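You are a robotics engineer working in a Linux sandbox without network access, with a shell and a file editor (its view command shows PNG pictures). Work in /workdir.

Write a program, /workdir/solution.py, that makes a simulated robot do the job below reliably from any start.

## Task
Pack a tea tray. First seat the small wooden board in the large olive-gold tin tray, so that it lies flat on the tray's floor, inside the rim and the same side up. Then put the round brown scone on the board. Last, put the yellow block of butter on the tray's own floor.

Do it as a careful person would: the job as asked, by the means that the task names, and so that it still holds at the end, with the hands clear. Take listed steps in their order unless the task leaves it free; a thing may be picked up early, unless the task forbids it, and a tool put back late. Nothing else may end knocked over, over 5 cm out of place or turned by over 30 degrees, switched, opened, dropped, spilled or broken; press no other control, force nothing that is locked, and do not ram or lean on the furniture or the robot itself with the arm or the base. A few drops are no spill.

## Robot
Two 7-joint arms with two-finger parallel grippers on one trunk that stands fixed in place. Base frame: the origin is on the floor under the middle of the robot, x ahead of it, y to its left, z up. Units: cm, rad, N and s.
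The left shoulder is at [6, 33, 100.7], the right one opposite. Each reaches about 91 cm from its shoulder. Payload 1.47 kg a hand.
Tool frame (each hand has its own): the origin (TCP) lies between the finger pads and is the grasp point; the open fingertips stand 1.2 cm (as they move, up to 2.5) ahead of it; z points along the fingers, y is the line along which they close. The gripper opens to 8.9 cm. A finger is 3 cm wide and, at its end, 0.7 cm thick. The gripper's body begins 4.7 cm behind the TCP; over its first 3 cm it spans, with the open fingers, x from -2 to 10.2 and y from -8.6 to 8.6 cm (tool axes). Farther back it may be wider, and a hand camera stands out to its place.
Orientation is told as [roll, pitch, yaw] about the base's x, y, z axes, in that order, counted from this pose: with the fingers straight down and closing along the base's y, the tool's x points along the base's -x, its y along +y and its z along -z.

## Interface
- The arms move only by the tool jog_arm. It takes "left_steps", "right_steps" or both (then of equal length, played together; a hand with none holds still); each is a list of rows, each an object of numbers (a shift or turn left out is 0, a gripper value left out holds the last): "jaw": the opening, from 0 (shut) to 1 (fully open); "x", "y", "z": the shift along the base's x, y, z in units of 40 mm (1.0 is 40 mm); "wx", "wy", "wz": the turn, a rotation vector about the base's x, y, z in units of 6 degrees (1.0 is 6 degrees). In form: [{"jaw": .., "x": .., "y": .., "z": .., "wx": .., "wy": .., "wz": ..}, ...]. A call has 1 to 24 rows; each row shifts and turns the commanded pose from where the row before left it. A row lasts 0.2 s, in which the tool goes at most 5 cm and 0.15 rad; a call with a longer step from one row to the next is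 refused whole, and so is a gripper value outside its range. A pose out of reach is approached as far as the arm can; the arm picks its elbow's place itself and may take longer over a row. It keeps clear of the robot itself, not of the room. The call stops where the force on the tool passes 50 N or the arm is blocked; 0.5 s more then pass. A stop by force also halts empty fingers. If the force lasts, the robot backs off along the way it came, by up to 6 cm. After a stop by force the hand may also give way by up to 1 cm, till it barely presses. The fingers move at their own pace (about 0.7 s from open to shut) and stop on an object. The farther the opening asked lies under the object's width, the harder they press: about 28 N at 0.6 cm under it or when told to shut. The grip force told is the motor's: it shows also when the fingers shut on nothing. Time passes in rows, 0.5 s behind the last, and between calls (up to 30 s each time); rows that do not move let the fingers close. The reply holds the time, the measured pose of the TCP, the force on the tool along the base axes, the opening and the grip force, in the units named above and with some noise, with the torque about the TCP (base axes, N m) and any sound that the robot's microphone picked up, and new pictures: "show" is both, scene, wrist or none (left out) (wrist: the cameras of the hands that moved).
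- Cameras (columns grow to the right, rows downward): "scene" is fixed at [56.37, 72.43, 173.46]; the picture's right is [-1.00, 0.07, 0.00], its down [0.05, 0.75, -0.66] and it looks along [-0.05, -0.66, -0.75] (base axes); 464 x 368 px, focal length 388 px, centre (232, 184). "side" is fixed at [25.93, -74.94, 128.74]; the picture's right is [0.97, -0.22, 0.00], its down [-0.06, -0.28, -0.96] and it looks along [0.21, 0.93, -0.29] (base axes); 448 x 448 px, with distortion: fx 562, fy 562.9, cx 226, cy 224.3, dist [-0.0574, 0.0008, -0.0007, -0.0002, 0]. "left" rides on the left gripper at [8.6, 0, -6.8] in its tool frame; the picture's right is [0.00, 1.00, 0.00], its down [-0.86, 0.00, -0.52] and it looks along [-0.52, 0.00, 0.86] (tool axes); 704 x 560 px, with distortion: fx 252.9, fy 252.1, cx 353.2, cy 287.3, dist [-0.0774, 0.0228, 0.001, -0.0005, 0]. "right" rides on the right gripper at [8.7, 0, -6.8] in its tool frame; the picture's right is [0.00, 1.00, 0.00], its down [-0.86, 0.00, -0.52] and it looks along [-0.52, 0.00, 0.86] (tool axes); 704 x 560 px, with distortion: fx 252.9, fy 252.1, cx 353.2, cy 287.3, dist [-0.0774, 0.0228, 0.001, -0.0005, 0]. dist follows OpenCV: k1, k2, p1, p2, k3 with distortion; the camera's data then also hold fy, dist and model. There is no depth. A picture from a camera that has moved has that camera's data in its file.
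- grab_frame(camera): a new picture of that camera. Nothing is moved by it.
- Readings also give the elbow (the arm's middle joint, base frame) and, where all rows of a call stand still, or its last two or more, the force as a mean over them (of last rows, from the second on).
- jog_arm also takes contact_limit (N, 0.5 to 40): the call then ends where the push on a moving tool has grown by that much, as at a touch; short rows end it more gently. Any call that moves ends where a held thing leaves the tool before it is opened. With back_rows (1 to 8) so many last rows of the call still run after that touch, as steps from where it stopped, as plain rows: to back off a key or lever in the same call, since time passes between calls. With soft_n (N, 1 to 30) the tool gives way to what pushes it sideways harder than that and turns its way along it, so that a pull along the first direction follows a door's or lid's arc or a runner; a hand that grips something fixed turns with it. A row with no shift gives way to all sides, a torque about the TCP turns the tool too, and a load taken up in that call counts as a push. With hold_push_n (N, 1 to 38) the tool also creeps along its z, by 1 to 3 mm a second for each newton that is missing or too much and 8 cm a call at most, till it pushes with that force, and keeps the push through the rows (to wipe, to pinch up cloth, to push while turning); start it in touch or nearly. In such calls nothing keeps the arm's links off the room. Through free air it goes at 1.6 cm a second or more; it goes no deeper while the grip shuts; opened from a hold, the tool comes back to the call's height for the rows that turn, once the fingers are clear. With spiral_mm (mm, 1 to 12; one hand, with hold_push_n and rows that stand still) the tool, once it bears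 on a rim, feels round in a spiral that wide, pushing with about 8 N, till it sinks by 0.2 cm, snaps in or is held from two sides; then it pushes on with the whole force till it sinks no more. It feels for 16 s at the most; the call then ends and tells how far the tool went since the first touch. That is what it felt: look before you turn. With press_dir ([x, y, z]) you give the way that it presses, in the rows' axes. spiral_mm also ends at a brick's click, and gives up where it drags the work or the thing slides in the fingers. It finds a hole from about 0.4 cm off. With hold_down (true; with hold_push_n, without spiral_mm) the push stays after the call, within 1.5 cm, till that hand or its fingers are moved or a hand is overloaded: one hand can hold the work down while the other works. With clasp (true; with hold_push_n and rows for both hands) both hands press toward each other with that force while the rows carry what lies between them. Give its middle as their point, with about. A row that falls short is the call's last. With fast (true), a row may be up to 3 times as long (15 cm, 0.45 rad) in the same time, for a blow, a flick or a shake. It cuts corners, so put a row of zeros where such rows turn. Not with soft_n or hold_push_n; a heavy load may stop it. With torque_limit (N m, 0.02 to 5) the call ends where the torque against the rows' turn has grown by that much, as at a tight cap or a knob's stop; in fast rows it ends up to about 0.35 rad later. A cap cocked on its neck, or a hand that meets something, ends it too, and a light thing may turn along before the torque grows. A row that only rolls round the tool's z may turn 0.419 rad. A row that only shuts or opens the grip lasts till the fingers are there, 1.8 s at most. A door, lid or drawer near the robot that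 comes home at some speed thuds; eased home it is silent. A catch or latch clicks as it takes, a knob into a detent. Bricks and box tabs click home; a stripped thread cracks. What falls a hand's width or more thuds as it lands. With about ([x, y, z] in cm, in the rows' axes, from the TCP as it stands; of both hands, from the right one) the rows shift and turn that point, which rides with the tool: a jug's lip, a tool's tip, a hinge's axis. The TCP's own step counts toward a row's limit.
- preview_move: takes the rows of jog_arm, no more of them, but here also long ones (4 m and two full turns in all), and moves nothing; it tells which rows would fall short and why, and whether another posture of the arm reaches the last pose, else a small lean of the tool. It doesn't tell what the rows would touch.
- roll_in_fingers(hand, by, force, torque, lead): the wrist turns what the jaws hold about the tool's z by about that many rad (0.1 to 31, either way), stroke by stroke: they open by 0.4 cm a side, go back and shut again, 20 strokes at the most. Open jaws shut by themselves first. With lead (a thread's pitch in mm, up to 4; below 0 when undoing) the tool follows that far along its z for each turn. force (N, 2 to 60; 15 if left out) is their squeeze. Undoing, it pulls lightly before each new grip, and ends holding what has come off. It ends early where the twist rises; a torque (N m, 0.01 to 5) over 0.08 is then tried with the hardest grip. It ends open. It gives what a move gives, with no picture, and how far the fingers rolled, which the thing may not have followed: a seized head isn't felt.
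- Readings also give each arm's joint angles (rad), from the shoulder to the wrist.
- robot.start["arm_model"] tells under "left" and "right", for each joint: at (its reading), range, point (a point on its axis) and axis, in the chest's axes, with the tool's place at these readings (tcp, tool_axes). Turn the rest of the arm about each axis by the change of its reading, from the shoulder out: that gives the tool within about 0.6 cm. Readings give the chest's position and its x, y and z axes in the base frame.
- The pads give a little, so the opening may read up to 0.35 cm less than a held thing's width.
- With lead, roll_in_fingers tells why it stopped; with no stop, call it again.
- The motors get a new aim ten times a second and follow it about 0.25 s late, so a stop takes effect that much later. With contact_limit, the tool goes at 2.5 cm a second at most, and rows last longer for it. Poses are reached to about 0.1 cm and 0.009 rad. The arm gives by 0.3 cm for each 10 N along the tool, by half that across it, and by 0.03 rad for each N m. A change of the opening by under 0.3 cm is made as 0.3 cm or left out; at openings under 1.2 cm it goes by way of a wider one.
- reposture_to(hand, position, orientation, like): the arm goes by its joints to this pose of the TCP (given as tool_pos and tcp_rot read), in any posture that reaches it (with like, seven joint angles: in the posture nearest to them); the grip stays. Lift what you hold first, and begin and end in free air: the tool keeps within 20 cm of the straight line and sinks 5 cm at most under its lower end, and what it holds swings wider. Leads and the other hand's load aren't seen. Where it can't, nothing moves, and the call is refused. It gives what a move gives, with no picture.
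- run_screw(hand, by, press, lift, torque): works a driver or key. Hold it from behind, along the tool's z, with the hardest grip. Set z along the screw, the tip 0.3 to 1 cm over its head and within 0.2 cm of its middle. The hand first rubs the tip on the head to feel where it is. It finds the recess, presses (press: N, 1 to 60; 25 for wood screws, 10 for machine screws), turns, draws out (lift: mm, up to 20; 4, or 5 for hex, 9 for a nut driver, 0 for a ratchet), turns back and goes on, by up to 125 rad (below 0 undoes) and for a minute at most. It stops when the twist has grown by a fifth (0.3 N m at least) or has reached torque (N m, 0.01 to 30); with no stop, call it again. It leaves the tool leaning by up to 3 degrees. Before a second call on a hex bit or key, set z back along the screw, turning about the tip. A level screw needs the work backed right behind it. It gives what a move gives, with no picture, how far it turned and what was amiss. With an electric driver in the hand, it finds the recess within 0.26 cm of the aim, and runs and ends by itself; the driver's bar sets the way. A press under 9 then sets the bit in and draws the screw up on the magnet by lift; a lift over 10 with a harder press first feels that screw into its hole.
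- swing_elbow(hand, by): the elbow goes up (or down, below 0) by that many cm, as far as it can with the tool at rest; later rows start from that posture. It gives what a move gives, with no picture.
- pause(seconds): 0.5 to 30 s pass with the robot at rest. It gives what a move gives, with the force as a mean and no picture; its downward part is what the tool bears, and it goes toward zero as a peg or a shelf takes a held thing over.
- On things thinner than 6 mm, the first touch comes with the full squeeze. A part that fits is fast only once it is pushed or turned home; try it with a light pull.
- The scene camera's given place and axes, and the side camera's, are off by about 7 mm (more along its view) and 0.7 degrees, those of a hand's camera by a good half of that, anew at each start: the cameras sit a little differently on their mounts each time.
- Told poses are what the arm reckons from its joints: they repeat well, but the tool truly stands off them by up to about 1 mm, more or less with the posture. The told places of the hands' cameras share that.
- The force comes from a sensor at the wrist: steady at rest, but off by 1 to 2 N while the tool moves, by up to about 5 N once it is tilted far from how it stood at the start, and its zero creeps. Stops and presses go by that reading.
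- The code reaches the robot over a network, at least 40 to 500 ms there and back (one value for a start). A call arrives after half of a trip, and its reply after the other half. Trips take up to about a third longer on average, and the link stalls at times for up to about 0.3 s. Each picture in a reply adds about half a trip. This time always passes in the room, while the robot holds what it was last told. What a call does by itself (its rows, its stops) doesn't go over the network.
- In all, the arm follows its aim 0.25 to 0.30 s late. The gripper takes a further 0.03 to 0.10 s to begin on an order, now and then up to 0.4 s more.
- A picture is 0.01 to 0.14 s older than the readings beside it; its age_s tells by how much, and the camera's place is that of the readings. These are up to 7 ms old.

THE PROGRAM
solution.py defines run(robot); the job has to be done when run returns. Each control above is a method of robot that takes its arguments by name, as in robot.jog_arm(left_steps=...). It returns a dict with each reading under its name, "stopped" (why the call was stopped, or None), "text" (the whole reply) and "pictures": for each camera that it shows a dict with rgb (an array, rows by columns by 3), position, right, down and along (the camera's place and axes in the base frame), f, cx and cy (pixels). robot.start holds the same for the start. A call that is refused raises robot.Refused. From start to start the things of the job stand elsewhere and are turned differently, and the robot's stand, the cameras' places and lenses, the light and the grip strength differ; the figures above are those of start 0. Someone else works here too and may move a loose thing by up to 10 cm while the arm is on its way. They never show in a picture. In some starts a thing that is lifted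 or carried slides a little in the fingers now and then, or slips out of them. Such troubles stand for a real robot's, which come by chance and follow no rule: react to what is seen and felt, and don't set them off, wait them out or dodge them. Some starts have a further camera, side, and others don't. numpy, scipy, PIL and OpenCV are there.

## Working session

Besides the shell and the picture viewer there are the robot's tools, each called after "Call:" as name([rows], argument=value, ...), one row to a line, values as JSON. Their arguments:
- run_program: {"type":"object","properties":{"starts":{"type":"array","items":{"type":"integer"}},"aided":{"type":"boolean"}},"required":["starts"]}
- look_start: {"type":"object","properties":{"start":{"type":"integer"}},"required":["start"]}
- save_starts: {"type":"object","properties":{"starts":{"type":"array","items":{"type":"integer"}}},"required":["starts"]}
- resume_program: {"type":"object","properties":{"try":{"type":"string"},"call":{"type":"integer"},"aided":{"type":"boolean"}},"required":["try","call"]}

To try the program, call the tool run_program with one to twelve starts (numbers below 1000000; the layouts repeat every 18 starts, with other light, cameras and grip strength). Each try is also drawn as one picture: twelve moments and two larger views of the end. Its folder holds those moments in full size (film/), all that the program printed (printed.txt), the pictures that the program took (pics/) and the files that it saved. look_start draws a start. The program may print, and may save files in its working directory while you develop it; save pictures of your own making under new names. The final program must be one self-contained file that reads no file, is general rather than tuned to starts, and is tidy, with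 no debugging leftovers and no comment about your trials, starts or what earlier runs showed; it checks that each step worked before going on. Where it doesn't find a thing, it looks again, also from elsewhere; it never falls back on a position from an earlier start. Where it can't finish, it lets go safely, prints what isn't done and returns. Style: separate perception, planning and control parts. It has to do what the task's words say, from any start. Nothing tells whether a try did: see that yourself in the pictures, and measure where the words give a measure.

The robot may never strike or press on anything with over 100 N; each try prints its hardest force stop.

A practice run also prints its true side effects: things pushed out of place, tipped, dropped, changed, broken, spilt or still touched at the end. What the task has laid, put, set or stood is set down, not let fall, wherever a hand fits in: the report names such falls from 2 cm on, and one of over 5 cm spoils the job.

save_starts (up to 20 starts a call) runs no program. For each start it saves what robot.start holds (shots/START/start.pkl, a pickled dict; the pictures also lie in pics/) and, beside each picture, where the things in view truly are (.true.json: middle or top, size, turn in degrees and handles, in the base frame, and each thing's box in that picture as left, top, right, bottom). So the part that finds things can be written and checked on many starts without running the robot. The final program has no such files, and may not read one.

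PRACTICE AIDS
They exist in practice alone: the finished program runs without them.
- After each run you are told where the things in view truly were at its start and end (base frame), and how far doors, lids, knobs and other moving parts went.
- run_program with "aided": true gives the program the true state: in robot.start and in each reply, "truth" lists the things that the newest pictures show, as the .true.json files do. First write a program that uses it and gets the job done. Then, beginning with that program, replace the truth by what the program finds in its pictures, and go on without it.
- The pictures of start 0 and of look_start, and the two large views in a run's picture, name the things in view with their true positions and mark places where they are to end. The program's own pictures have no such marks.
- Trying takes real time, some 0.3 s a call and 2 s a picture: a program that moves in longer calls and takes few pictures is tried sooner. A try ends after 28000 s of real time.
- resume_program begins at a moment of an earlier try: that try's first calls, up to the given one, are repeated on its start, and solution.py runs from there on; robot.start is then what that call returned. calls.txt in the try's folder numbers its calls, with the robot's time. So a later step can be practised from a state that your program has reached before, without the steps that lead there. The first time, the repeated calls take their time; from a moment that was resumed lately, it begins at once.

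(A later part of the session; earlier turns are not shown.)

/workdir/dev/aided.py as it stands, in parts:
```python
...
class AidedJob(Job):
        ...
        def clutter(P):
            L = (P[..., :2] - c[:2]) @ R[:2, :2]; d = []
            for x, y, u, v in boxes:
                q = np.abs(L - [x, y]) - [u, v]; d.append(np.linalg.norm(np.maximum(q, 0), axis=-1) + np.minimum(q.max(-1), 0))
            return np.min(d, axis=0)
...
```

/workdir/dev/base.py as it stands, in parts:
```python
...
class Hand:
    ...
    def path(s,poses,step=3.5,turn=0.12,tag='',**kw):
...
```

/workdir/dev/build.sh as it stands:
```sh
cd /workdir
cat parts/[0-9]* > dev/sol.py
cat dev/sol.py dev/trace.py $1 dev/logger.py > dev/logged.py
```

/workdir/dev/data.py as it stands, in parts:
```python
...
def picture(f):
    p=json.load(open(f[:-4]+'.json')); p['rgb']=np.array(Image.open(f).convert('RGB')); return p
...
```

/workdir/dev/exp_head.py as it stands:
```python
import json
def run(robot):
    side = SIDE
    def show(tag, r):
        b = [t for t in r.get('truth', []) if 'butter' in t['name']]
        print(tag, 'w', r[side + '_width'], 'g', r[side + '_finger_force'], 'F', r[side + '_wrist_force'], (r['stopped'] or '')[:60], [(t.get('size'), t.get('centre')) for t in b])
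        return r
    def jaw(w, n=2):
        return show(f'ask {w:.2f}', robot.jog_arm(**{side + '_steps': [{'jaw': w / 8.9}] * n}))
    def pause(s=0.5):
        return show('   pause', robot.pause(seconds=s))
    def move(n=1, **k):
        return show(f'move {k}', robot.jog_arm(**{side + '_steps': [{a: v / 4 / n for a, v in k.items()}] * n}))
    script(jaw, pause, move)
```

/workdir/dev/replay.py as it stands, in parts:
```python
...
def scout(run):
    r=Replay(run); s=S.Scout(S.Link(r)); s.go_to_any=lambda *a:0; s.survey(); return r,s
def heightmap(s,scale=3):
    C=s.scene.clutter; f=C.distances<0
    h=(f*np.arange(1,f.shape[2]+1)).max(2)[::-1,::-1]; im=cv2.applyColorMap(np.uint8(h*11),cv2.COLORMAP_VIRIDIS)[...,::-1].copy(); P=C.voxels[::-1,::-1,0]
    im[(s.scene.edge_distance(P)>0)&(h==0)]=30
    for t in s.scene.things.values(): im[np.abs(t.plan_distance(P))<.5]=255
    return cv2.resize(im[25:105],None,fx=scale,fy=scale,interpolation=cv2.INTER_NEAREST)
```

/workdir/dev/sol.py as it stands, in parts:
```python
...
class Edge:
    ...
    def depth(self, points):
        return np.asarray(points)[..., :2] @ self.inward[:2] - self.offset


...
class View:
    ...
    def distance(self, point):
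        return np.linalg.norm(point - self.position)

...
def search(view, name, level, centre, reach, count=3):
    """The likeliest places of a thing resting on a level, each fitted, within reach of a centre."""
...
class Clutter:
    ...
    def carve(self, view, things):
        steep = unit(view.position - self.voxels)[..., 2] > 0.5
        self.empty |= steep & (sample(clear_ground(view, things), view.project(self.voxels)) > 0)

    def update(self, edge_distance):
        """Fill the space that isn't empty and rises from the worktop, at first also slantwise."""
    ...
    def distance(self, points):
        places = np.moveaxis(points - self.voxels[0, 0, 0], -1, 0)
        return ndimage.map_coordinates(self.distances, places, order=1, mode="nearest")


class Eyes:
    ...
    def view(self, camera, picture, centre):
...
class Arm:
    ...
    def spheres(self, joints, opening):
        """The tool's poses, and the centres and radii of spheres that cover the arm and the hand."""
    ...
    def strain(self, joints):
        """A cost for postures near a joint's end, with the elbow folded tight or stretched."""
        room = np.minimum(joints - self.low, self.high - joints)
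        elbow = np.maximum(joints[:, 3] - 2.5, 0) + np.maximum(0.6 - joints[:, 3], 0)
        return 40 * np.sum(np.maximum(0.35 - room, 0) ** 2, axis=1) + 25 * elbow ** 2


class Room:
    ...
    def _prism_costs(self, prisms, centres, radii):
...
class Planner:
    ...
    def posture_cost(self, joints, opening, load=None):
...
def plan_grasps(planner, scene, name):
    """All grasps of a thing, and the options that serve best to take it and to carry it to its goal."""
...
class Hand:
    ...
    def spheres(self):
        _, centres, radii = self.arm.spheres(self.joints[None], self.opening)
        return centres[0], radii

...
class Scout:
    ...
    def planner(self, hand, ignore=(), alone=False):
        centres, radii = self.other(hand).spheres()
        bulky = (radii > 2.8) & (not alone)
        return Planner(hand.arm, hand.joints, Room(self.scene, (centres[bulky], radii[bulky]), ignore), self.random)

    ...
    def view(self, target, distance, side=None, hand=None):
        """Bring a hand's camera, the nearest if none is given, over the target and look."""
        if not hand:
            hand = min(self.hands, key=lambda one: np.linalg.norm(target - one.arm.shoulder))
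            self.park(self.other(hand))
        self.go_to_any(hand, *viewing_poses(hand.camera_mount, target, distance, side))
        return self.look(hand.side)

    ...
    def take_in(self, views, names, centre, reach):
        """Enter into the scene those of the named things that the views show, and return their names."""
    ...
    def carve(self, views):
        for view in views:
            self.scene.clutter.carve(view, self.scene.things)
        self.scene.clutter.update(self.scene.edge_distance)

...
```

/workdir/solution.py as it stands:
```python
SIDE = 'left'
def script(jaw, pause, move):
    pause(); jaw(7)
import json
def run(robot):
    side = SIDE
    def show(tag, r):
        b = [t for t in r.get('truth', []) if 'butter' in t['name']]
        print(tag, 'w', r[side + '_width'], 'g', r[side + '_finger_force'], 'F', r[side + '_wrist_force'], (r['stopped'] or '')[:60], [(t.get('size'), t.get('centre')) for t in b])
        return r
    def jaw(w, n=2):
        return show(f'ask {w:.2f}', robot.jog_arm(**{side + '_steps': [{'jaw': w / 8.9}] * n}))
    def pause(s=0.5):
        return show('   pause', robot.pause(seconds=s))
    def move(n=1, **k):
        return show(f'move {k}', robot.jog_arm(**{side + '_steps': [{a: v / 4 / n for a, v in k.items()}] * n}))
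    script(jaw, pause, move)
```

Call:
resume_program(try="015_start121", call=122)

```text
start 121: the program ran to its end; ended at 234 s after 2 calls; force stops 0; side effects: butter block broken; picture: runs/020_start121/film.png
truly, at the start (base frame, cm): narrow pine board middle [58.0, 29.0, 95.9], turned -90.0 degrees; tin tray top [56.0, -2.0, 91.4], turned 0.0 degrees; scone middle [48.3, -33.2, 94.0], turned -104.0 degrees; block of butter middle [69.8, 34.8, 92.3], turned -124.0 degrees; ramekin middle [58.0, 29.0, 93.3], turned -90.0 degrees; tin tray middle [56.0, -2.0, 91.9], turned 0.0 degrees; bag of wraps middle [61.2, -32.9, 101.1]; soya carton middle [79.0, -4.5, 101.4], turned -82.0 degrees
truly, at the end (base frame, cm): narrow pine board middle [55.5, -7.9, 91.8], turned -87.0 degrees; scone middle [55.7, -7.5, 94.6], turned -73.0 degrees; block of butter middle [70.1, 28.2, 92.3], turned -128.0 degrees; ramekin middle [58.0, 29.0, 93.3], turned -90.0 degrees; shortcake biscuit middle [88.0, 31.0, 94.4], turned -88.0 degrees; shortcake biscuit middle [88.0, 31.0, 93.2], turned -89.0 degrees; shortcake biscuit middle [88.0, 31.0, 92.0], turned -90.0 degrees; biscuit tub middle [88.0, 34.0, 95.2], turned -90.0 degrees; biscuit tub lid middle [88.0, 34.0, 99.9], turned -90.0 degrees; shortcake biscuit middle [88.0, 37.0, 94.4], turned -92.0 degrees; shortcake biscuit middle [88.0, 37.0, 93.2], turned -91.0 degrees; shortcake biscuit middle [88.0, 37.0, 92.0], turned -90.0 degrees; pickled onions jar middle [92.0, 14.0, 96.3], turned -90.0 degrees; mint sauce jar middle [85.0, 6.0, 96.3], turned -90.0 degrees; bag of wraps middle [61.2, -32.9, 101.1]; old catalogue middle [63.9, 20.3, 64.2], turned -90.0 degrees
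   pause w 4.6 g 0.7 F [-0.5, 0.3, -0.3]  []
ask 7.00 w 6.99 g 0.1 F [-0.4, 0.1, 0.0]  []
```

```bash
cd /workdir && cat > dev/exp.py <<'EOF'
SIDE = 'left'
def script(jaw, pause, move):
    def gauge():
        jaw(5.72); jaw(5.39); jaw(5.06); jaw(4.73); pause(3)
    jaw(6.14); jaw(5.82); jaw(5.49); jaw(5.16); jaw(4.83); pause(3); gauge()
    jaw(5.55); jaw(5.22); jaw(4.89); pause(3); gauge()
    jaw(5.45); jaw(5.12); jaw(4.79); pause(3); gauge()
    jaw(5.49); jaw(5.16); jaw(4.83); pause(3); jaw(4.50); pause(3); gauge()
    jaw(7)
EOF
sed -i "s/, \[(t.get('size'), t.get('centre')) for t in b\])/)/; s/    def jaw(w, n=2):/    def jaw(w, n=2):/" dev/exp_head.py
sed -i "s/        print(tag, 'w'/        if r[side + '_finger_force'] > 0.25 or r['stopped'] or 'ask' not in tag: print(tag, 'w'/" dev/exp_head.py
cat dev/exp.py dev/exp_head.py > solution.py
```

```text
(no output)
```

Call:
resume_program(try="015_start121", call=88)

```text
start 121: the program ran to its end; ended at 256 s after 41 calls; force stops 0; side effects: none; picture: runs/021_start121/film.png
truly, at the start (base frame, cm): narrow pine board middle [58.0, 29.0, 95.9], turned -90.0 degrees; tin tray top [56.0, -2.0, 91.4], turned 0.0 degrees; scone middle [48.3, -33.2, 94.0], turned -104.0 degrees; block of butter middle [69.8, 34.8, 92.3], turned -124.0 degrees; ramekin middle [58.0, 29.0, 93.3], turned -90.0 degrees; tin tray middle [56.0, -2.0, 91.9], turned 0.0 degrees; bag of wraps middle [61.2, -32.9, 101.1]; soya carton middle [79.0, -4.5, 101.4], turned -82.0 degrees
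truly, at the end (base frame, cm): narrow pine board middle [55.5, -7.9, 91.8], turned -87.0 degrees; scone middle [55.7, -7.5, 94.6], turned -73.0 degrees; block of butter middle [70.6, 28.2, 92.3], turned -124.0 degrees; ramekin middle [58.0, 29.0, 93.3], turned -90.0 degrees; shortcake biscuit middle [88.0, 31.0, 94.4], turned -88.0 degrees; shortcake biscuit middle [88.0, 31.0, 93.2], turned -89.0 degrees; shortcake biscuit middle [88.0, 31.0, 92.0], turned -90.0 degrees; biscuit tub middle [88.0, 34.0, 95.2], turned -90.0 degrees; biscuit tub lid middle [88.0, 34.0, 99.9], turned -90.0 degrees; shortcake biscuit middle [88.0, 37.0, 94.4], turned -92.0 degrees; shortcake biscuit middle [88.0, 37.0, 93.2], turned -91.0 degrees; shortcake biscuit middle [88.0, 37.0, 92.0], turned -90.0 degrees; pickled onions jar middle [92.0, 14.0, 96.3], turned -90.0 degrees; mint sauce jar middle [85.0, 6.0, 96.3], turned -90.0 degrees; bag of wraps middle [61.2, -32.9, 101.1]; old catalogue middle [63.9, 20.3, 64.2], turned -90.0 degrees
ask 4.83 w 4.81 g 0.1 F [0.0, 0.1, 0.1] stopped in row 2 (left hand): the held thing left the tool; 
   pause w 4.83 g 0.6 F [0.0, 0.0, -0.5] 
ask 4.73 w 4.76 g 1.7 F [0.0, 0.1, 0.3] 
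   pause w 4.76 g 1.2 F [0.1, 0.0, 0.3] 
   pause w 4.88 g 0.0 F [0.0, 0.2, 0.0] 
ask 4.73 w 4.67 g 0.1 F [-0.1, 0.2, 0.2] stopped in row 2 (left hand): the held thing left the tool; 
   pause w 4.71 g 0.7 F [-0.1, 0.1, 0.2] 
ask 4.79 w 4.76 g 0.3 F [-0.2, 0.1, 0.2] 
   pause w 4.76 g 0.7 F [-0.2, 0.1, 0.2] 
   pause w 4.76 g 0.3 F [-0.1, 0.0, 0.2] 
   pause w 4.83 g 0.0 F [-0.2, 0.2, 0.1] 
ask 4.50 w 4.6 g 2.9 F [-0.5, 0.1, 0.3] 
   pause w 4.6 g 3.4 F [-0.4, 0.2, 0.4] 
ask 4.73 w 4.71 g 0.6 F [-0.2, 0.0, 0.1] 
   pause w 4.71 g 0.5 F [-0.4, 0.2, 0.0]
```

```bash
cd /workdir && for s in 123 124 115; do echo == $s; awk '/reach scone/{f=1} /run scone/{f=0} f' runs/015_start$s/log.txt | grep -E 'jog|pau|RAISE|reach|plan_carry' | sed 's/; the commanded pose is now the measured one//; s/stopped in row . (right hand): the held thing//' | cut -c1-130; done
```

```text
== 123
reach scone right 0.2 6.8 [ 0.32 -0.13 -0.94] [-0.87  0.36 -0.34]
   42 jog r t 92.6 [56.99, -37.46, 98.83] F [0.4, 0.3, -0.1] w 8.88 g 0.2 
   44 jog r t 95.3 [57.87, -37.76, 94.48] F [0.2, 0.4, 0.0] w 8.88 g 0.0 
   46 jog r t 96.7 [57.87, -37.74, 94.49] F [0.1, 0.4, -0.2] w 7.68 g 0.1 
   47 jog r t 97.8 [57.87, -37.74, 94.5] F [0.1, 0.4, -0.1] w 7.4 g 0.0 
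   48 jog r t 98.8 [57.87, -37.74, 94.5] F [0.1, 0.3, -0.2] w 7.08 g 0.1 
   49 jog r t 99.8 [57.87, -37.74, 94.5] F [0.1, 0.5, -0.1] w 6.72 g 0.2 
   50 jog r t 101.3 [57.83, -37.69, 94.54] F [0.0, 0.4, -0.3] w 6.65 g 0.1  left the tool
   51 jog r t 103.0 [57.82, -37.69, 94.58] F [-0.1, 0.4, 0.2] w 6.4 g 1.0 
   52 jog r t 104.6 [57.81, -37.68, 94.56] F [0.3, 0.3, -0.1] w 6.17 g 7.3  left the tool
   53 jog r t 105.7 [57.82, -37.67, 94.57] F [-0.3, 0.2, 0.8] w 6.24 g 5.3  left the tool
   54 jog r t 106.7 [57.82, -37.67, 94.59] F [0.0, 0.2, 0.4] w 6.12 g 1.6 
   55 jog r t 108.5 [57.77, -37.67, 94.54] F [0.2, 0.3, -0.2] w 5.92 g 8.5  left the tool
   56 jog r t 109.7 [57.81, -37.67, 94.52] F [-0.1, 0.4, 0.5] w 5.83 g 5.9  left the tool
   57 jog r t 110.8 [57.79, -37.66, 94.54] F [0.2, 0.4, -0.2] w 5.96 g 8.3  left the tool
   58 pau r t 111.8 [57.8, -37.64, 94.61] F [-0.1, 0.4, 0.6] w 5.92 g 10.9 
plan_carry [ 57.8 -37.6  97.7] [ 56.9 -19.6  97.7] [65.7 -3.7 97.7] [65.7 -3.7 95.1]
   59 jog r t 113.7 [57.82, -37.66, 97.67] F [0.2, 0.3, -1.0] w 5.59 g 3.2 
   60 jog r t 116.5 [56.86, -19.52, 97.65] F [0.2, 0.4, -0.6] w 5.59 g 3.2 
   61 jog r t 119.1 [65.69, -3.71, 97.79] F [0.1, 0.2, -1.1] w 5.59 g 3.6 
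   63 jog r t 120.4 [65.68, -3.83, 96.45] F [0.0, 0.2, -0.7] w 5.59 g 4.2 
   64 jog r t 123.1 [65.73, -3.73, 95.23] F [0.1, 0.3, 0.2] w 5.59 g 4.3 stopped in row 11 (right hand): touch
   65 jog r t 124.6 [65.73, -3.72, 95.23] F [0.0, 0.2, -0.3] w 8.21 g 0.0 
   66 jog r t 126.4 [64.29, -3.52, 102.91] F [0.1, 0.3, -0.6] w 8.21 g 0.0 
== 124
reach scone right 0.2 6.8 [ 0.32  0.13 -0.94] [-0.87 -0.36 -0.34]
   44 jog r t 103.9 [47.19, -39.14, 98.78] F [0.0, -0.1, -0.4] w 8.89 g 0.1 
   46 jog r t 107.1 [47.99, -38.79, 94.53] F [0.1, -0.2, -0.1] w 8.89 g 0.0 
   48 jog r t 108.9 [48.02, -38.83, 94.58] F [-0.1, -0.1, 0.0] w 7.68 g 0.1 
   49 jog r t 110.0 [48.02, -38.83, 94.58] F [0.0, 0.0, -0.1] w 7.39 g 0.0 
   50 jog r t 111.2 [48.02, -38.83, 94.58] F [0.2, -0.2, 0.1] w 7.08 g 0.0 
   51 jog r t 112.4 [48.01, -38.83, 94.58] F [0.1, -0.4, 0.1] w 6.71 g 0.3 
   52 jog r t 113.9 [48.03, -38.84, 94.57] F [0.2, -0.3, 1.6] w 6.27 g 2.3 
   53 jog r t 115.1 [48.01, -38.85, 94.58] F [-0.2, -0.4, 1.0] w 6.07 g 2.0 
   54 jog r t 116.8 [48.03, -38.85, 94.52] F [0.4, -0.6, 0.6] w 5.87 g 8.7  left the tool
   55 jog r t 117.9 [48.01, -38.85, 94.53] F [-0.2, 0.0, 1.0] w 5.83 g 5.5  left the tool
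   56 jog r t 118.9 [47.98, -38.84, 94.55] F [0.2, -0.1, -0.1] w 6.05 g 7.1  left the tool
   57 pau r t 120.1 [47.96, -38.89, 94.56] F [0.2, -0.2, 0.2] w 5.72 g 6.4 
plan_carry [ 48.  -38.9  97.7] [ 47.1 -27.8  97.7] [ 55.5 -20.6  97.7] [ 55.5 -20.6  95.1]
   58 jog r t 122.1 [47.97, -38.82, 97.71] F [-0.3, -0.1, -1.0] w 5.81 g 1.8 
   59 jog r t 124.1 [47.13, -27.88, 97.65] F [-0.3, 0.0, -0.6] w 5.81 g 2.3 
   60 jog r t 126.1 [55.55, -20.61, 97.77] F [-0.1, -0.1, -0.3] w 5.81 g 2.2 
   62 jog r t 127.8 [55.54, -20.51, 96.52] F [-0.3, 0.0, -0.2] w 5.81 g 1.7 
   63 jog r t 131.0 [55.54, -20.52, 95.09] F [-0.3, -0.3, 0.0] w 5.81 g 1.9 stopped in row 12 (right hand): touch
   64 jog r t 132.4 [55.56, -20.51, 95.19] F [-0.5, -0.1, 0.0] w 8.21 g 0.1 
   65 jog r t 134.4 [54.64, -21.61, 102.93] F [-0.4, 0.2, 0.2] w 8.21 g 0.1 
== 115
reach scone right 0.2 6.8 [ 0.32  0.13 -0.94] [-0.87 -0.36 -0.34]
   42 jog r t 98.6 [46.85, -42.47, 98.87] F [-0.3, -0.2, 0.1] w 8.88 g 0.1 
   44 jog r t 101.9 [47.73, -42.17, 94.49] F [-0.1, 0.2, 0.3] w 8.88 g 0.1 
   46 jog r t 103.9 [47.73, -42.16, 94.52] F [-0.3, 0.2, 0.4] w 7.67 g 0.0 
   47 jog r t 105.2 [47.73, -42.16, 94.52] F [-0.2, 0.2, 0.4] w 7.39 g 0.0 
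   48 jog r t 106.4 [47.73, -42.16, 94.53] F [-0.1, 0.2, 0.3] w 7.08 g 0.0 
   49 jog r t 107.6 [47.73, -42.15, 94.53] F [-0.2, 0.7, 0.5] w 6.72 g 0.6 
   50 jog r t 109.0 [47.75, -42.14, 94.59] F [-0.4, 0.5, 1.5] w 6.27 g 1.7 
   51 jog r t 110.5 [47.74, -42.14, 94.58] F [-0.6, 0.5, 2.5] w 6.08 g 3.3 
   52 jog r t 112.4 [47.72, -42.2, 94.5] F [-0.3, -0.1, 0.2] w 6.13 g 11.8  left the tool
   53 jog r t 113.6 [47.73, -42.2, 94.55] F [-0.3, 0.1, 1.1] w 5.85 g 4.0 
   54 pau r t 114.9 [47.72, -42.2, 94.55] F [-0.3, 0.0, 1.3] w 5.85 g 3.7 
   55 pau r t 116.2 [47.72, -42.2, 94.55] F [-0.3, -0.1, 1.3] w 5.85 g 3.4 
plan_carry [ 47.7 -42.2 100.8] [ 45.1 -21.  100.8] [ 52.5  -1.  100.8] [52.5 -1.  95.3]
   56 jog r t 118.8 [47.72, -42.17, 100.86] F [-0.1, 0.3, -0.8] w 5.85 g 3.0 
   57 jog r t 121.8 [45.11, -21.05, 100.81] F [0.0, -0.1, -0.5] w 5.85 g 3.5 
   58 jog r t 124.9 [52.43, -1.0, 100.78] F [-0.5, -0.3, -0.5] w 5.85 g 3.2 
   60 jog r t 127.3 [52.52, -1.07, 96.71] F [-0.1, -0.1, -0.5] w 5.85 g 3.8 
   61 jog r t 130.6 [52.49, -0.94, 95.14] F [0.1, -0.5, 0.1] w 5.85 g 3.6 stopped in row 12 (right hand): touch
   62 jog r t 132.2 [52.5, -0.92, 95.14] F [0.1, -0.3, 0.2] w 8.23 g 0.1 
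   63 jog r t 134.3 [51.69, -2.04, 102.94] F [-0.1, 0.1, 0.1] w 8.23 g 0.2 
```

```bash
cd /workdir && cat > dev/exp.py <<'EOF'
SIDE = 'right'
def script(jaw, pause, move):
    pause(3); pause(3)
    for k in range(2):
        jaw(7.2); jaw(5.6); pause(3)
    jaw(7.07); jaw(6.74); jaw(6.41); jaw(6.08); jaw(5.75); pause(3);pause(3)
    jaw(8.5)
EOF
cat dev/exp.py dev/exp_head.py > solution.py
```

```text
(no output)
```

Call:
resume_program(try="015_start123", call=58)

```text
start 123: the program ran to its end; ended at 147 s after 16 calls; force stops 0; side effects: scone broken; picture: runs/022_start123/film.png
truly, at the start (base frame, cm): narrow pine board middle [68.0, 34.0, 95.9], turned -90.0 degrees; tin tray top [66.0, 3.0, 91.4], turned 0.0 degrees; scone middle [57.7, -37.6, 94.0], turned 92.0 degrees; block of butter middle [81.6, 46.1, 92.3], turned -50.0 degrees
truly, at the end (base frame, cm): narrow pine board middle [65.9, -4.0, 91.8], turned -83.0 degrees; tin tray top [66.0, 3.0, 91.4], turned 0.0 degrees; scone middle [58.6, -37.9, 94.0], turned 95.0 degrees; block of butter middle [81.6, 46.1, 92.3], turned -50.0 degrees; green glass board middle [69.0, -41.5, 91.3], turned -90.0 degrees; red egg box middle [71.5, -32.0, 95.4], turned -86.0 degrees; bag of herbs middle [72.0, -40.6, 100.6]; bag of wraps middle [71.3, -27.9, 101.1]; red apple middle [71.9, -54.0, 95.8], turned 57.0 degrees; corner unit drawer middle [69.5, -50.1, 77.2], slid to 0.0 (shut 0.0, open 37.0); red apple middle [69.4, -60.6, 95.8], turned 124.0 degrees; dinner plate middle [74.0, -58.5, 92.8], turned -90.0 degrees; clear fruit bowl middle [74.0, -58.5, 97.9], turned -90.0 degrees; orange middle [78.3, -56.2, 95.9]; bunch of bananas middle [74.8, -61.0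, 102.6], turned -74.0 degrees; ramekin middle [68.0, 34.0, 93.3], turned -90.0 degrees
truly, parts that move: pan unit drawer slides from 0 (shut) to 370 (open) mm: 0 at the start, 0 to 0 on the way, 0 at the end; corner unit drawer slides from 0 (shut) to 370 (open) mm: 0 at the start, 0 to 0 on the way, 0 at the end
   pause w 5.59 g 4.1 F [0.5, 0.5, 2.1] 
   pause w 5.59 g 3.6 F [0.3, 0.5, 2.0] 
ask 5.60 w 5.21 g 14.5 F [-1.1, 0.1, 2.6] 
   pause w 5.64 g 11.7 F [-0.4, 0.3, 1.9] 
ask 5.60 w 5.35 g 17.8 F [0.2, 0.4, 0.1] 
   pause w 5.12 g 13.2 F [0.2, 0.1, 1.0] 
ask 6.08 w 6.12 g 0.3 F [0.3, 0.4, -0.1] stopped in row 2 (right hand): the held thing left the tool;
ask 5.75 w 5.92 g 3.9 F [0.1, 0.3, -0.1] stopped in row 2 (right hand): the held thing left the tool;
   pause w 5.71 g 1.9 F [0.7, 0.4, 1.0] 
   pause w 5.71 g 2.8 F [0.4, 0.3, 1.1]
```

```bash
cd /workdir && cat > dev/scones.py <<'EOF'
import sys,re,glob,numpy as np
name=sys.argv[1]
for d in sorted(sum([glob.glob(p) for p in sys.argv[2:]],[])):
    try: L=open(d+'/log.txt').read().split('\n')
    except: continue
    cur=None
    for l in L:
        if l.startswith('reach'): cur=l.split(); seq=[]; carry=[]; incarry=False
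        m=re.search(r'(jog|pau) .* F \[(.*)\] w ([\d.]+) g ([\d.]+)(.*)',l)
        if m and cur:
            (carry if incarry else seq).append((m[1][0],float(m[3]),float(m[4]),'left the tool' in m[5], float(m[2].split(',')[2])))
        if l.startswith('plan_carry'): incarry=True
        if (l.startswith('run ') or l.startswith('RAISE run')) and cur:
            if cur[1]==name and carry:
                W=float(cur[4]); c=[x for x in carry if x[2]>0.5] or [(0,0,0,0,0)]
                w,g=np.median([x[1] for x in c]),np.mean([x[2] for x in c])
                print(d[5:].replace('_start',' '),W,' '.join(f"{'' if k=='j' else 'p'}{w:.2f}:{g}{'!' if q else ''}" for k,w,g,q,_ in seq if w<W+0.15),f'| carry {w:.2f} {g:.1f}', 'SLID'*any(x[3] for x in carry), l[6:40]*l.startswith('RAISE'))
            cur=None
EOF
python3 dev/scones.py scone 'runs/01[2-5]_*'; grep -l "left the tool" runs/00[5-9]*/log.txt runs/01[01]*/log.txt runs/00[5-9]*/printed.txt runs/01[0-2]*/printed.txt 2>/dev/null | head -30
```

```text
013 100 6.8 6.72:0.2 6.36:1.6 6.09:2.2 5.85:4.0 p5.85:3.7 p5.85:4.2 | carry 5.79 3.2  
013 101 6.8 6.72:0.5 6.48:1.8 6.16:1.8 5.91:3.9 p5.91:4.0 | carry 5.89 2.8  
013 102 6.8 6.72:0.2 6.45:1.4 6.16:2.8 5.91:3.4 p5.91:3.9 | carry 5.91 3.4  
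014 103 6.8 6.71:0.5 6.45:0.4 6.11:1.7 5.85:3.5 p5.85:2.9 | carry 5.85 2.4  
014 104 6.8 6.67:0.0 6.40:0.2 6.08:2.0 5.80:3.0 p5.80:3.4 | carry 5.76 2.6  
014 105 6.8 6.72:1.1 6.40:1.3 6.12:3.3 5.88:4.1 p5.88:4.5 | carry 5.88 3.7  
014 106 6.8 6.71:1.4 6.51:3.4! 6.44:1.4 6.01:3.2 5.93:0.9 p6.04:7.9 | carry 5.77 2.9 SLID 
014 107 6.8 6.68:0.1 6.44:1.2 6.12:1.9 5.84:3.3 p5.84:2.8 | carry 5.84 2.8  
014 108 6.8 6.68:0.0 6.43:0.7 6.16:1.5! 6.16:1.2 5.84:6.5! 6.04:8.2! 5.80:2.0 p5.80:2.6 | carry 5.80 2.0  
014 109 6.8 6.71:0.6 6.40:2.4 6.16:2.1 5.85:4.3 p5.85:4.3 | carry 5.81 3.6  
014 110 6.8 6.76:0.1 6.38:1.2 6.08:1.9 5.81:3.2 p5.81:3.2 | carry 5.81 3.2  
014 111 6.8 6.67:0.1 6.45:2.0 6.08:1.7 5.83:3.5 p5.83:3.5 | carry 5.83 3.2  
014 112 6.8 6.68:0.1 6.40:1.4 6.09:2.4 5.80:3.3 p5.80:3.1 | carry 5.80 3.0  
014 113 6.8 6.69:0.0 6.45:0.6 6.05:2.3 6.01:0.0 p5.81:2.9 | carry 5.81 3.2  
014 114 6.8 6.72:0.5 6.40:0.4! 6.40:0.2 6.08:2.2 5.84:3.7 p5.84:3.1 | carry 5.84 2.6  
015 115 6.8 6.72:0.6 6.27:1.7 6.08:3.3 6.13:11.8! 5.85:4.0 p5.85:3.7 p5.85:3.4 | carry 5.85 3.4  
015 116 6.8 6.73:0.7 6.36:1.4 6.40:8.3! 6.10:1.7 5.81:3.6 p5.85:3.6 | carry 5.81 2.7  
015 117 6.8 6.67:0.0 6.45:1.4 6.05:2.2 5.91:5.6 p5.81:2.8 p5.81:2.3 | carry 5.81 2.6  
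015 118 6.8 6.72:0.6 6.48:1.3 6.20:2.8 5.92:3.8 p5.92:3.7 p5.92:4.0 | carry 5.92 3.5  
015 119 6.8 6.69:0.2 6.43:1.4 6.11:1.9 5.84:3.4 p5.84:2.8 | carry 5.84 3.2  
015 120 6.8 6.77:0.0 6.48:0.7! 6.43:0.4 6.00:2.6 5.80:2.3 p5.80:3.2 | carry 5.80 2.1  
015 121 6.8 6.72:1.0 6.39:1.7 6.12:3.0 5.89:3.5 p5.89:3.6 | carry 5.89 3.2  
015 122 6.8 6.72:0.9 6.39:1.1! 6.45:1.3 6.24:9.2! 6.27:5.9! 6.12:3.3 5.97:5.3 p5.97:4.4 | carry 5.88 3.6  
015 123 6.8 6.72:0.2 6.65:0.1! 6.40:1.0 6.17:7.3! 6.24:5.3! 6.12:1.6 5.92:8.5! 5.83:5.9! 5.96:8.3! p5.92:10.9 | carry 5.59 3.7  
015 124 6.8 6.71:0.3 6.27:2.3 6.07:2.0 5.87:8.7! 5.83:5.5! 6.05:7.1! p5.72:6.4 | carry 5.81 2.0  
015 125 6.8 6.71:0.3 6.40:1.5 6.12:2.9 5.83:1.1! 5.39:0.1 p5.81:2.9 | carry 5.76 2.1  
015 126 6.8 6.72:0.8 6.49:1.0 6.11:1.7 5.84:3.0 p5.84:3.5 | carry 5.84 3.1  
runs/008_start0/log.txt
runs/008_start3/log.txt
runs/008_start4/log.txt
runs/008_start5/log.txt
runs/008_start6/log.txt
runs/008_start7/log.txt
runs/008_start8/log.txt
runs/011_start10/log.txt
runs/011_start12/log.txt
runs/007_start1/printed.txt
runs/007_start2/printed.txt
```

```bash
cd /workdir && for f in runs/008*/log.txt runs/011*/log.txt runs/012*/log.txt runs/014_start106/log.txt; do python3 - $f <<'EOF'
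import sys,re
L=open(sys.argv[1]).read().split('\n'); rows=[]
for l in L:
    m=re.search(r'^ +(\d+) (jog|pau) (.) t [\d.]+ \[(.*?)\] F \[(.*?)\] w ([\d.]+) g ([\d.]+)(.*)',l)
    if m: rows.append((int(m[1]),[float(x) for x in m[4].split(',')],float(m[6]),float(m[7]),'left the tool' in m[8]))
for i,r in enumerate(rows):
    if r[4] and i and sum(abs(a-b) for a,b in zip(r[1],rows[i-1][1]))>0.6:
        print(sys.argv[1][5:-8],r[0],' '.join(f"z{x[1][2]:.1f} {x[2]}:{x[3]}{'!'*x[4]} |" for x in rows[i-1:i+4]))
EOF
done
```

```text
008_start0 45 z94.5 6.15:10.6! | z96.0 6.01:5.2! | z96.0 8.88:0.2 | z104.7 8.88:0.1 | z111.9 8.88:0.0 |
008_start0 70 z94.4 6.19:8.2! | z95.8 6.05:4.6! | z95.8 8.88:0.0 | z104.4 8.88:0.2 | z111.9 8.88:0.1 |
008_start0 97 z97.5 5.88:2.1 | z97.5 5.88:2.2! | z97.4 8.88:0.0 | z106.0 8.88:0.1 | z108.0 7.2:0.1 |
008_start4 83 z95.5 4.85:3.6 | z94.8 4.81:2.1! | z94.8 6.36:0.1 | z101.4 6.36:0.0 |
011_start10 56 z94.6 6.16:4.1 | z96.9 6.04:1.3! | z97.8 6.04:1.0 | z97.6 6.04:2.1 | z97.8 6.04:1.5 |
011_start12 115 z94.8 4.93:2.8 | z97.2 4.87:1.8! | z97.3 4.87:1.8 | z97.4 4.87:1.9 | z97.4 4.87:2.2 |
014_start106 56 z100.8 5.77:2.7 | z100.8 5.77:2.7! | z100.8 5.77:3.2 | z100.8 5.77:3.1 | z96.6 5.77:2.5 |
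```

```bash
cd /workdir && cat > dev/exp.py <<'EOF'
SIDE = 'left'
def script(jaw, pause, move, robot):
    jaw(8.9); move(3, z=5)
    r = robot.jog_arm(left_steps=[{'wz': -1.0}] * 15, about=[0.34, 0.47, 0.0]); print(r['stopped'], r['left_tool_pos'], r['left_tcp_rot'])
    move(5, z=-5.3)
    jaw(8.39); jaw(8.06); jaw(7.73); pause(3); pause(3)
    jaw(8.5); jaw(8.17); jaw(7.80); pause(3)
    jaw(8.39); jaw(8.06); jaw(7.73); pause(3);
    jaw(8.39); jaw(8.0); jaw(7.62); pause(3); pause(3)
    jaw(8.9)
EOF
sed -i 's/script(jaw, pause, move)$/script(jaw, pause, move, robot)/' dev/exp_head.py
cat dev/exp.py dev/exp_head.py > solution.py
```

```text
(no output)
```

Call:
resume_program(try="015_start121", call=111)

```text
start 121: the program ran to its end; ended at 266 s after 23 calls; force stops 0; side effects: none; picture: runs/023_start121/film.png
truly, at the start (base frame, cm): narrow pine board middle [58.0, 29.0, 95.9], turned -90.0 degrees; tin tray top [56.0, -2.0, 91.4], turned 0.0 degrees; scone middle [48.3, -33.2, 94.0], turned -104.0 degrees; block of butter middle [69.8, 34.8, 92.3], turned -124.0 degrees; ramekin middle [58.0, 29.0, 93.3], turned -90.0 degrees; tin tray middle [56.0, -2.0, 91.9], turned 0.0 degrees; bag of wraps middle [61.2, -32.9, 101.1]; soya carton middle [79.0, -4.5, 101.4], turned -82.0 degrees
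truly, at the end (base frame, cm): narrow pine board middle [55.5, -7.9, 91.8], turned -87.0 degrees; tin tray top [56.0, -2.0, 91.4], turned 0.0 degrees; scone middle [55.7, -7.5, 94.6], turned -73.0 degrees; block of butter middle [70.2, 28.1, 92.3], turned -127.0 degrees; ramekin middle [58.0, 29.0, 93.3], turned -90.0 degrees; shortcake biscuit middle [88.0, 31.0, 94.4], turned -88.0 degrees; shortcake biscuit middle [88.0, 31.0, 93.2], turned -89.0 degrees; shortcake biscuit middle [88.0, 31.0, 92.0], turned -90.0 degrees; biscuit tub middle [88.0, 34.0, 95.2], turned -90.0 degrees; biscuit tub lid middle [88.0, 34.0, 99.9], turned -90.0 degrees; shortcake biscuit middle [88.0, 37.0, 94.4], turned -92.0 degrees; shortcake biscuit middle [88.0, 37.0, 93.2], turned -91.0 degrees; shortcake biscuit middle [88.0, 37.0, 92.0], turned -90.0 degrees; pickled onions jar middle [92.0, 14.0, 96.3], turned -90.0 degrees; mint sauce jar middle [85.0, 6.0, 96.3], turned -90.0 degrees; old catalogue middle [64.7, 22.4, 63.6], turned -90.0 degrees
move {'z': 5} w 8.88 g 0.0 F [-0.1, 0.3, -0.3] 
None [69.57, 28.46, 99.3] [-0.004, 0.702, 2.487]
move {'z': -5.3} w 8.88 g 0.1 F [-0.1, 0.3, -0.3] 
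ask 7.73 w 7.75 g 1.3 F [-0.1, 0.3, 0.0] 
   pause w 7.75 g 2.1 F [-0.1, 0.3, -0.3] 
   pause w 7.75 g 2.8 F [-0.1, 0.4, -0.3] 
ask 7.80 w 7.84 g 1.3 F [-0.3, 0.3, 0.0] 
   pause w 7.84 g 1.6 F [-0.2, 0.3, 0.2] 
ask 7.73 w 7.8 g 1.7 F [-0.4, 0.3, 0.1] 
   pause w 7.8 g 2.3 F [-0.2, 0.4, 0.3] 
ask 7.62 w 7.64 g 2.2 F [-0.4, 0.5, -0.7] stopped in row 2 (left hand): the held thing left the tool; 
   pause w 7.64 g 2.2 F [-0.1, 0.4, -0.4] 
   pause w 7.64 g 2.4 F [-0.1, 0.4, -0.5]
```

```bash
cd /workdir && for s in 115 118 119 120 122 123 124 125 126; do echo "== $s"; grep -E 'plan_grasps|^reach|find_edges' runs/015_start$s/log.txt | cut -c1-120; done; cat dev/replay.py
```

```text
== 115
find_edges (0, 39.2) (-44, 12.4)
plan_grasps board left [5.4 5.5 5.9 6.7]
plan_grasps board right [68.4 68.4 68.6 73.3]
reach board left 3.4 0.8 [ 0.   -0.96 -0.28] [-1. -0.  0.]
plan_grasps scone left [ 8.   8.5 12.1 14.5]
plan_grasps scone right [3.2 3.2 3.7 3.7]
reach scone right 0.2 6.8 [ 0.32  0.13 -0.94] [-0.87 -0.36 -0.34]
plan_grasps butter left [18.3 18.7 19.2 19.2]
reach butter left 1.1 5.0 [ 0.77 -0.02 -0.64] [ 0.64 -0.02  0.77]
== 118
find_edges (-3, 38.3) (-2, 40.8)
plan_grasps board left [12.3 12.4 12.9 13. ]
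plan_grasps board right [18.7 18.7 18.8 20.1]
reach board left 5.0 0.8 [-0.    0.91 -0.41] [ 1.  0. -0.]
plan_grasps scone left [4.5 4.7 4.8 4.8]
plan_grasps scone right [3.2 3.3 3.5 3.5]
reach scone right 0.2 6.8 [ 0.32  0.13 -0.94] [-0.87 -0.36 -0.34]
plan_grasps butter left [23.3 23.8 23.8 24. ]
reach butter left 5.1 5.0 [ 0.65 -0.42 -0.63] [ 0.39 -0.53  0.75]
== 119
find_edges (0, 44.5) (-45, 15.2)
plan_grasps board left [6.  6.4 7.1 7.4]
plan_grasps board right [ 40.5  40.5  40.6 230. ]
reach board left 3.4 0.8 [ 0.01 -0.96 -0.28] [-1.   -0.01  0.  ]
plan_grasps scone left [3.9 4.1 4.4 4.4]
plan_grasps scone right [2.  2.  2.2 2.3]
reach scone right 0.2 6.8 [ 0.32  0.13 -0.94] [-0.87 -0.36 -0.34]
plan_grasps butter left [8.9 9.1 9.3 9.8]
reach butter left 7.4 8.0 [ 0.5  -0.04 -0.87] [ 0.86 -0.06  0.5 ]
== 120
find_edges (45, 38.9) (1, 9.2)
plan_grasps board left [10.8 11.3 11.6 11.8]
reach board left 3.4 0.8 [ 0.68 -0.68 -0.28] [ 0.71  0.71 -0.  ]
plan_grasps scone left [2.3 2.3 2.5 2.5]
plan_grasps scone right [3.  3.  3.1 3.1]
reach scone left 0.2 6.8 [ 0.13  0.32 -0.94] [-0.36 -0.87 -0.34]
plan_grasps butter left [12.9 13.1 14.7 15.5]
reach butter left 8.1 8.0 [-0.32  0.7  -0.64] [-0.27  0.58  0.77]
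== 122
find_edges (0, 44.0) (-46, 10.4)
plan_grasps board left [6.3 6.4 6.5 6.6]
reach board left 3.4 0.8 [-0.01 -0.96 -0.28] [-1.    0.01  0.  ]
plan_grasps scone left [3.3 3.7 4.  4.1]
plan_grasps scone right [2.6 2.6 2.7 2.7]
reach scone right 0.2 6.8 [ 0.32 -0.13 -0.94] [-0.87  0.36 -0.34]
plan_grasps butter left [17.6 17.6 17.8 18.3]
reach butter left 1.1 5.0 [ 0.76  0.06 -0.64] [0.64 0.05 0.77]
== 123
find_edges (0, 49.9) (-45, 14.1)
plan_grasps board left [5.9 6.8 6.9 6.9]
reach board left 3.4 0.8 [ 0.   -0.96 -0.28] [-1.   -0.01 -0.  ]
plan_grasps scone left [ 4.5  4.7  4.9 10.6]
plan_grasps scone right [2.4 2.4 2.5 2.7]
reach scone right 0.2 6.8 [ 0.32 -0.13 -0.94] [-0.87  0.36 -0.34]
plan_grasps butter left [17.3 17.5 18.2 18.8]
reach butter left 7.7 8.0 [ 0.49  0.42 -0.77] [0.58 0.5  0.64]
plan_grasps butter left [ 9.7  9.7 10.2 10.3]
reach butter left 7.7 8.0 [ 0.5   0.41 -0.77] [0.59 0.49 0.64]
== 124
find_edges (0, 38.7) (-44, 19.2)
plan_grasps board left [8.9 8.9 9.1 9.7]
plan_grasps board right [18.4 18.4 18.5 18.5]
reach board left 5.0 0.8 [ 0.   -0.91 -0.41] [1. 0. 0.]
plan_grasps scone left [4.6 4.6 5.3 6.7]
plan_grasps scone right [2.5 2.8 2.9 3. ]
reach scone right 0.2 6.8 [ 0.32  0.13 -0.94] [-0.87 -0.36 -0.34]
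plan_grasps butter left [13.9 14.1 14.3 14.3]
reach butter left 8.7 8.0 [ 0.64  0.11 -0.76] [0.72 0.26 0.64]
== 125
find_edges (0, 39.3) (-45, 4.5)
plan_grasps board left [4.5 4.8 5.1 6.2]
reach board left 3.4 0.8 [-0.01 -0.96 -0.28] [-1.    0.01  0.  ]
plan_grasps scone left [2.7 3.3 3.4 3.5]
plan_grasps scone right [2.1 2.2 2.3 2.4]
reach scone right 0.2 6.8 [ 0.32 -0.13 -0.94] [-0.87  0.36 -0.34]
plan_grasps butter left [ 9.7  9.7 10.  10.5]
reach butter left 7.4 8.0 [ 0.37  0.34 -0.87] [0.64 0.58 0.5 ]
== 126
find_edges (-1, 39.7) (-46, 3.3)
plan_grasps board left [4.6 4.7 4.7 5. ]
reach board left 3.4 0.8 [-0.01 -0.96 -0.28] [-1.    0.01  0.  ]
plan_grasps scone left [2.3 2.3 3.  3.6]
plan_grasps scone right [1.9 2.1 2.1 2.2]
reach scone right 0.2 6.8 [ 0.32 -0.13 -0.94] [-0.87  0.36 -0.34]
plan_grasps butter left [9.5 9.5 9.5 9.9]
reach butter left 7.7 8.0 [ 0.63  0.14 -0.77] [0.75 0.17 0.64]
import sys; sys.path[:0]=['/workdir/dev']
from pev import *
class Replay:
    """answers every move with the readings at the next logged picture"""
    class Refused(Exception): pass
    def __init__(s,run):
        s.F=list(frames(run)); st=[f for f in s.F if f['n']==0]; s.k=len(st)
        s.start=dict(json.loads(open(run+'/calls.jsonl').readline()),pictures={f['cam']:picture(f['file']) for f in st})
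    def grab_frame(s,camera):
        while s.F[s.k]['cam']!=camera: s.k+=1
        f=s.F[s.k]; s.k+=1; s.last=f
        return dict(f['readings'],pictures={camera:picture(f['file'])},stopped=None)
    def __getattr__(s,n): return lambda **k: dict(s.F[min(s.k,len(s.F)-1)]['readings'],stopped=None)
def scout(run):
    r=Replay(run); s=S.Scout(S.Link(r)); s.go_to_any=lambda *a:0; s.survey(); return r,s
def heightmap(s,scale=3):
    C=s.scene.clutter; f=C.distances<0
    h=(f*np.arange(1,f.shape[2]+1)).max(2)[::-1,::-1]; im=cv2.applyColorMap(np.uint8(h*11),cv2.COLORMAP_VIRIDIS)[...,::-1].copy(); P=C.voxels[::-1,::-1,0]
    im[(s.scene.edge_distance(P)>0)&(h==0)]=30
    for t in s.scene.things.values(): im[np.abs(t.plan_distance(P))<.5]=255
    return cv2.resize(im[25:105],None,fx=scale,fy=scale,interpolation=cv2.INTER_NEAREST)
```

```bash
cd /workdir && sh dev/build.sh && cat dev/pev.py | head -40 && cat > dev/decomp.py <<'EOF'
import sys; sys.path[:0]=['/workdir/dev']
from replay import *
np.set_printoptions(precision=1,suppress=True,linewidth=200)
ims=[]
for run in sys.argv[1:]:
    r,s=scout(run)
    # replay all later close-ups up to the butter's
    L=open(run+'/log.txt').read().split('\n')
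    i=[k for k,l in enumerate(L) if l.startswith('plan_grasps butter')][0]
    nb=int([l for l in L[:i] if 'grab_frame' in l][-1].split()[0])
    looks=[(int(L[k-1].split()[0]),l.split()[1]) for k,l in enumerate(L[:i]) if l.startswith('locate') and 'grab_frame' in L[k-1] and L[k-2].startswith('travel')]
    for n,name in looks[1:]:
        f=[f for f in r.F if f['n']==n][0]; v=s.eyes.view(f['cam'],picture(f['file']),s.scene.centre)
        s.link.readings.update(f['readings'])
        if name=='tray': s.take_in([v],['tray','board']+['scone']*(n>50),s.scene.centre,22)
        else: s.take_in([v],[name],s.scene.things[name].centre if name in s.scene.things else s.scene.centre,16 if name in s.scene.things else 60); s.carve([v])
    h=s.hands[0]; p=s.planner(h,['butter'],alone=True)
    g,o=S.plan_grasps(p,s.scene,'butter'); G=g[o.row[0]]
    tool,c,rad=h.arm.spheres(o.last[:1],G.opening); R=p.room
    gaps=R.clutter.distance(c)-rad; k=gaps[0].argmin()
    big=rad>2.8; before,under=S.CUPBOARD_SETBACK-R.front.depth(c[0,big]),S.WORKTOP+S.CUPBOARD_RISE-c[0,big,2]
    cg=(np.hypot(np.maximum(before,0),np.maximum(under,0))+np.minimum(np.maximum(before,under),0)-rad[big]).min()
    print(run[-3:],'cost',o.cost[0].round(1),'grasp',round(G.cost,1),'posture',p.posture_cost(o.last[:1],G.opening),'strain',h.arm.strain(o.last[:1]),'ground',R._prism_costs(R.grounds,c,rad),'solids',R._prism_costs(R.solids,c,rad),'clutter gap',gaps[0,k].round(1),'at',c[0,k],rad[k],'cupboard gap',cg.round(1))
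    ims.append(heightmap(s))
from PIL import Image
Image.fromarray(np.vstack([np.hstack(ims[i:i+3]) for i in range(0,len(ims),3)])).save('dev/a.png')
EOF
python3 dev/decomp.py runs/015_start{115,118,120,122,123,124}
```

```text
import sys,pickle,time; sys.path[:0]=['/workdir/dev']
from data import *; from crop import *
import sol as S
np.set_printoptions(precision=2,suppress=True,linewidth=200)
def err(a,t):
    dy=0 if a.name=='scone' else np.degrees((a.yaw-t.yaw+np.pi/2)%np.pi-np.pi/2)
    return np.array([*(a.centre-t.centre)[:2],dy])
def draw(p,v,things,col=(0,255,255)):
    im=p['rgb'].copy()
    for t in things:
        for u in S.silhouette(v,t)[1]:
            if np.abs(u).max()<900: cv2.circle(im,(int(u[0]+.5),int(u[1]+.5)),1,col,-1)
    return im
def classes(v):
    C={'tray':(0,170,0),'board':(255,140,0),'scone':(255,0,0),'butter':(255,255,0),'worktop':(0,140,255),'mat':(0,255,200)}
    return sum(v.chances[k][...,None]*np.array(c) for k,c in C.items()).astype(np.uint8)
if __name__=='__main__':
  ims=[]
  for run in RUNS:
    for f in [f for f in frames(run) if f['n']>0 and f['cam']!='scene'][:2]:
        p=picture(f['file']); v=S.View(p); T={n:true_thing(S,n,t) for n,t in f['truth'].items()}
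        t0=time.time(); c=T['tray'].centre; tint=v.guess_tint(c); v.classify(tint); line=f"{run[-2:]} {f['cam'][0]} {tint}"; found=[]
        for n in ('tray','board','scone','butter'):
            r=sorted(S.search(v,n,T[n].foot,c,55),key=lambda t:-t.score)
            line+=f" | {n[:3]} "+(f"{r[0].score:.2f} {err(r[0],T[n]).round(1)} "+(f"{r[1].score:.1f}" if len(r)>1 else '') if r else '-'); found+=r[:1]
        print(line)
        if len(ims)<4 and run[-2:] in ('12','11'): ims+= [draw(p,v,found)[:400],classes(v)[:400]]
  print(time.time()-t0); sheet(ims,2)
115 cost 18.4 grasp 1.1 posture [4.4] strain [0.] ground [0.] solids [0.] clutter gap -0.7 at [64.9 45.4 95.2] 0.9 cupboard gap 14.7
118 cost 23.3 grasp 2.1 posture [5.6] strain [0.] ground [0.] solids [0.] clutter gap -1.1 at [82.2 27.3 99.2] 1.2 cupboard gap 7.6
120 cost 13.7 grasp 8.1 posture [0.7] strain [0.1] ground [0.] solids [0.] clutter gap 1.6 at [28.1 78.9 96.4] 1.4 cupboard gap 9.6
122 cost 17.6 grasp 1.1 posture [6.1] strain [0.] ground [0.] solids [0.] clutter gap -1.3 at [87.  31.8 95.2] 0.9 cupboard gap 9.4
123 cost 17.3 grasp 7.7 posture [2.4] strain [0.] ground [0.] solids [0.] clutter gap 0.3 at [74.7 49.1 97. ] 1.4 cupboard gap 9.0
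124 cost 13.9 grasp 8.7 posture [1.3] strain [0.] ground [0.] solids [0.] clutter gap 1.0 at [ 75.5  24.6 105.9] 3.0 cupboard gap 8.4
```

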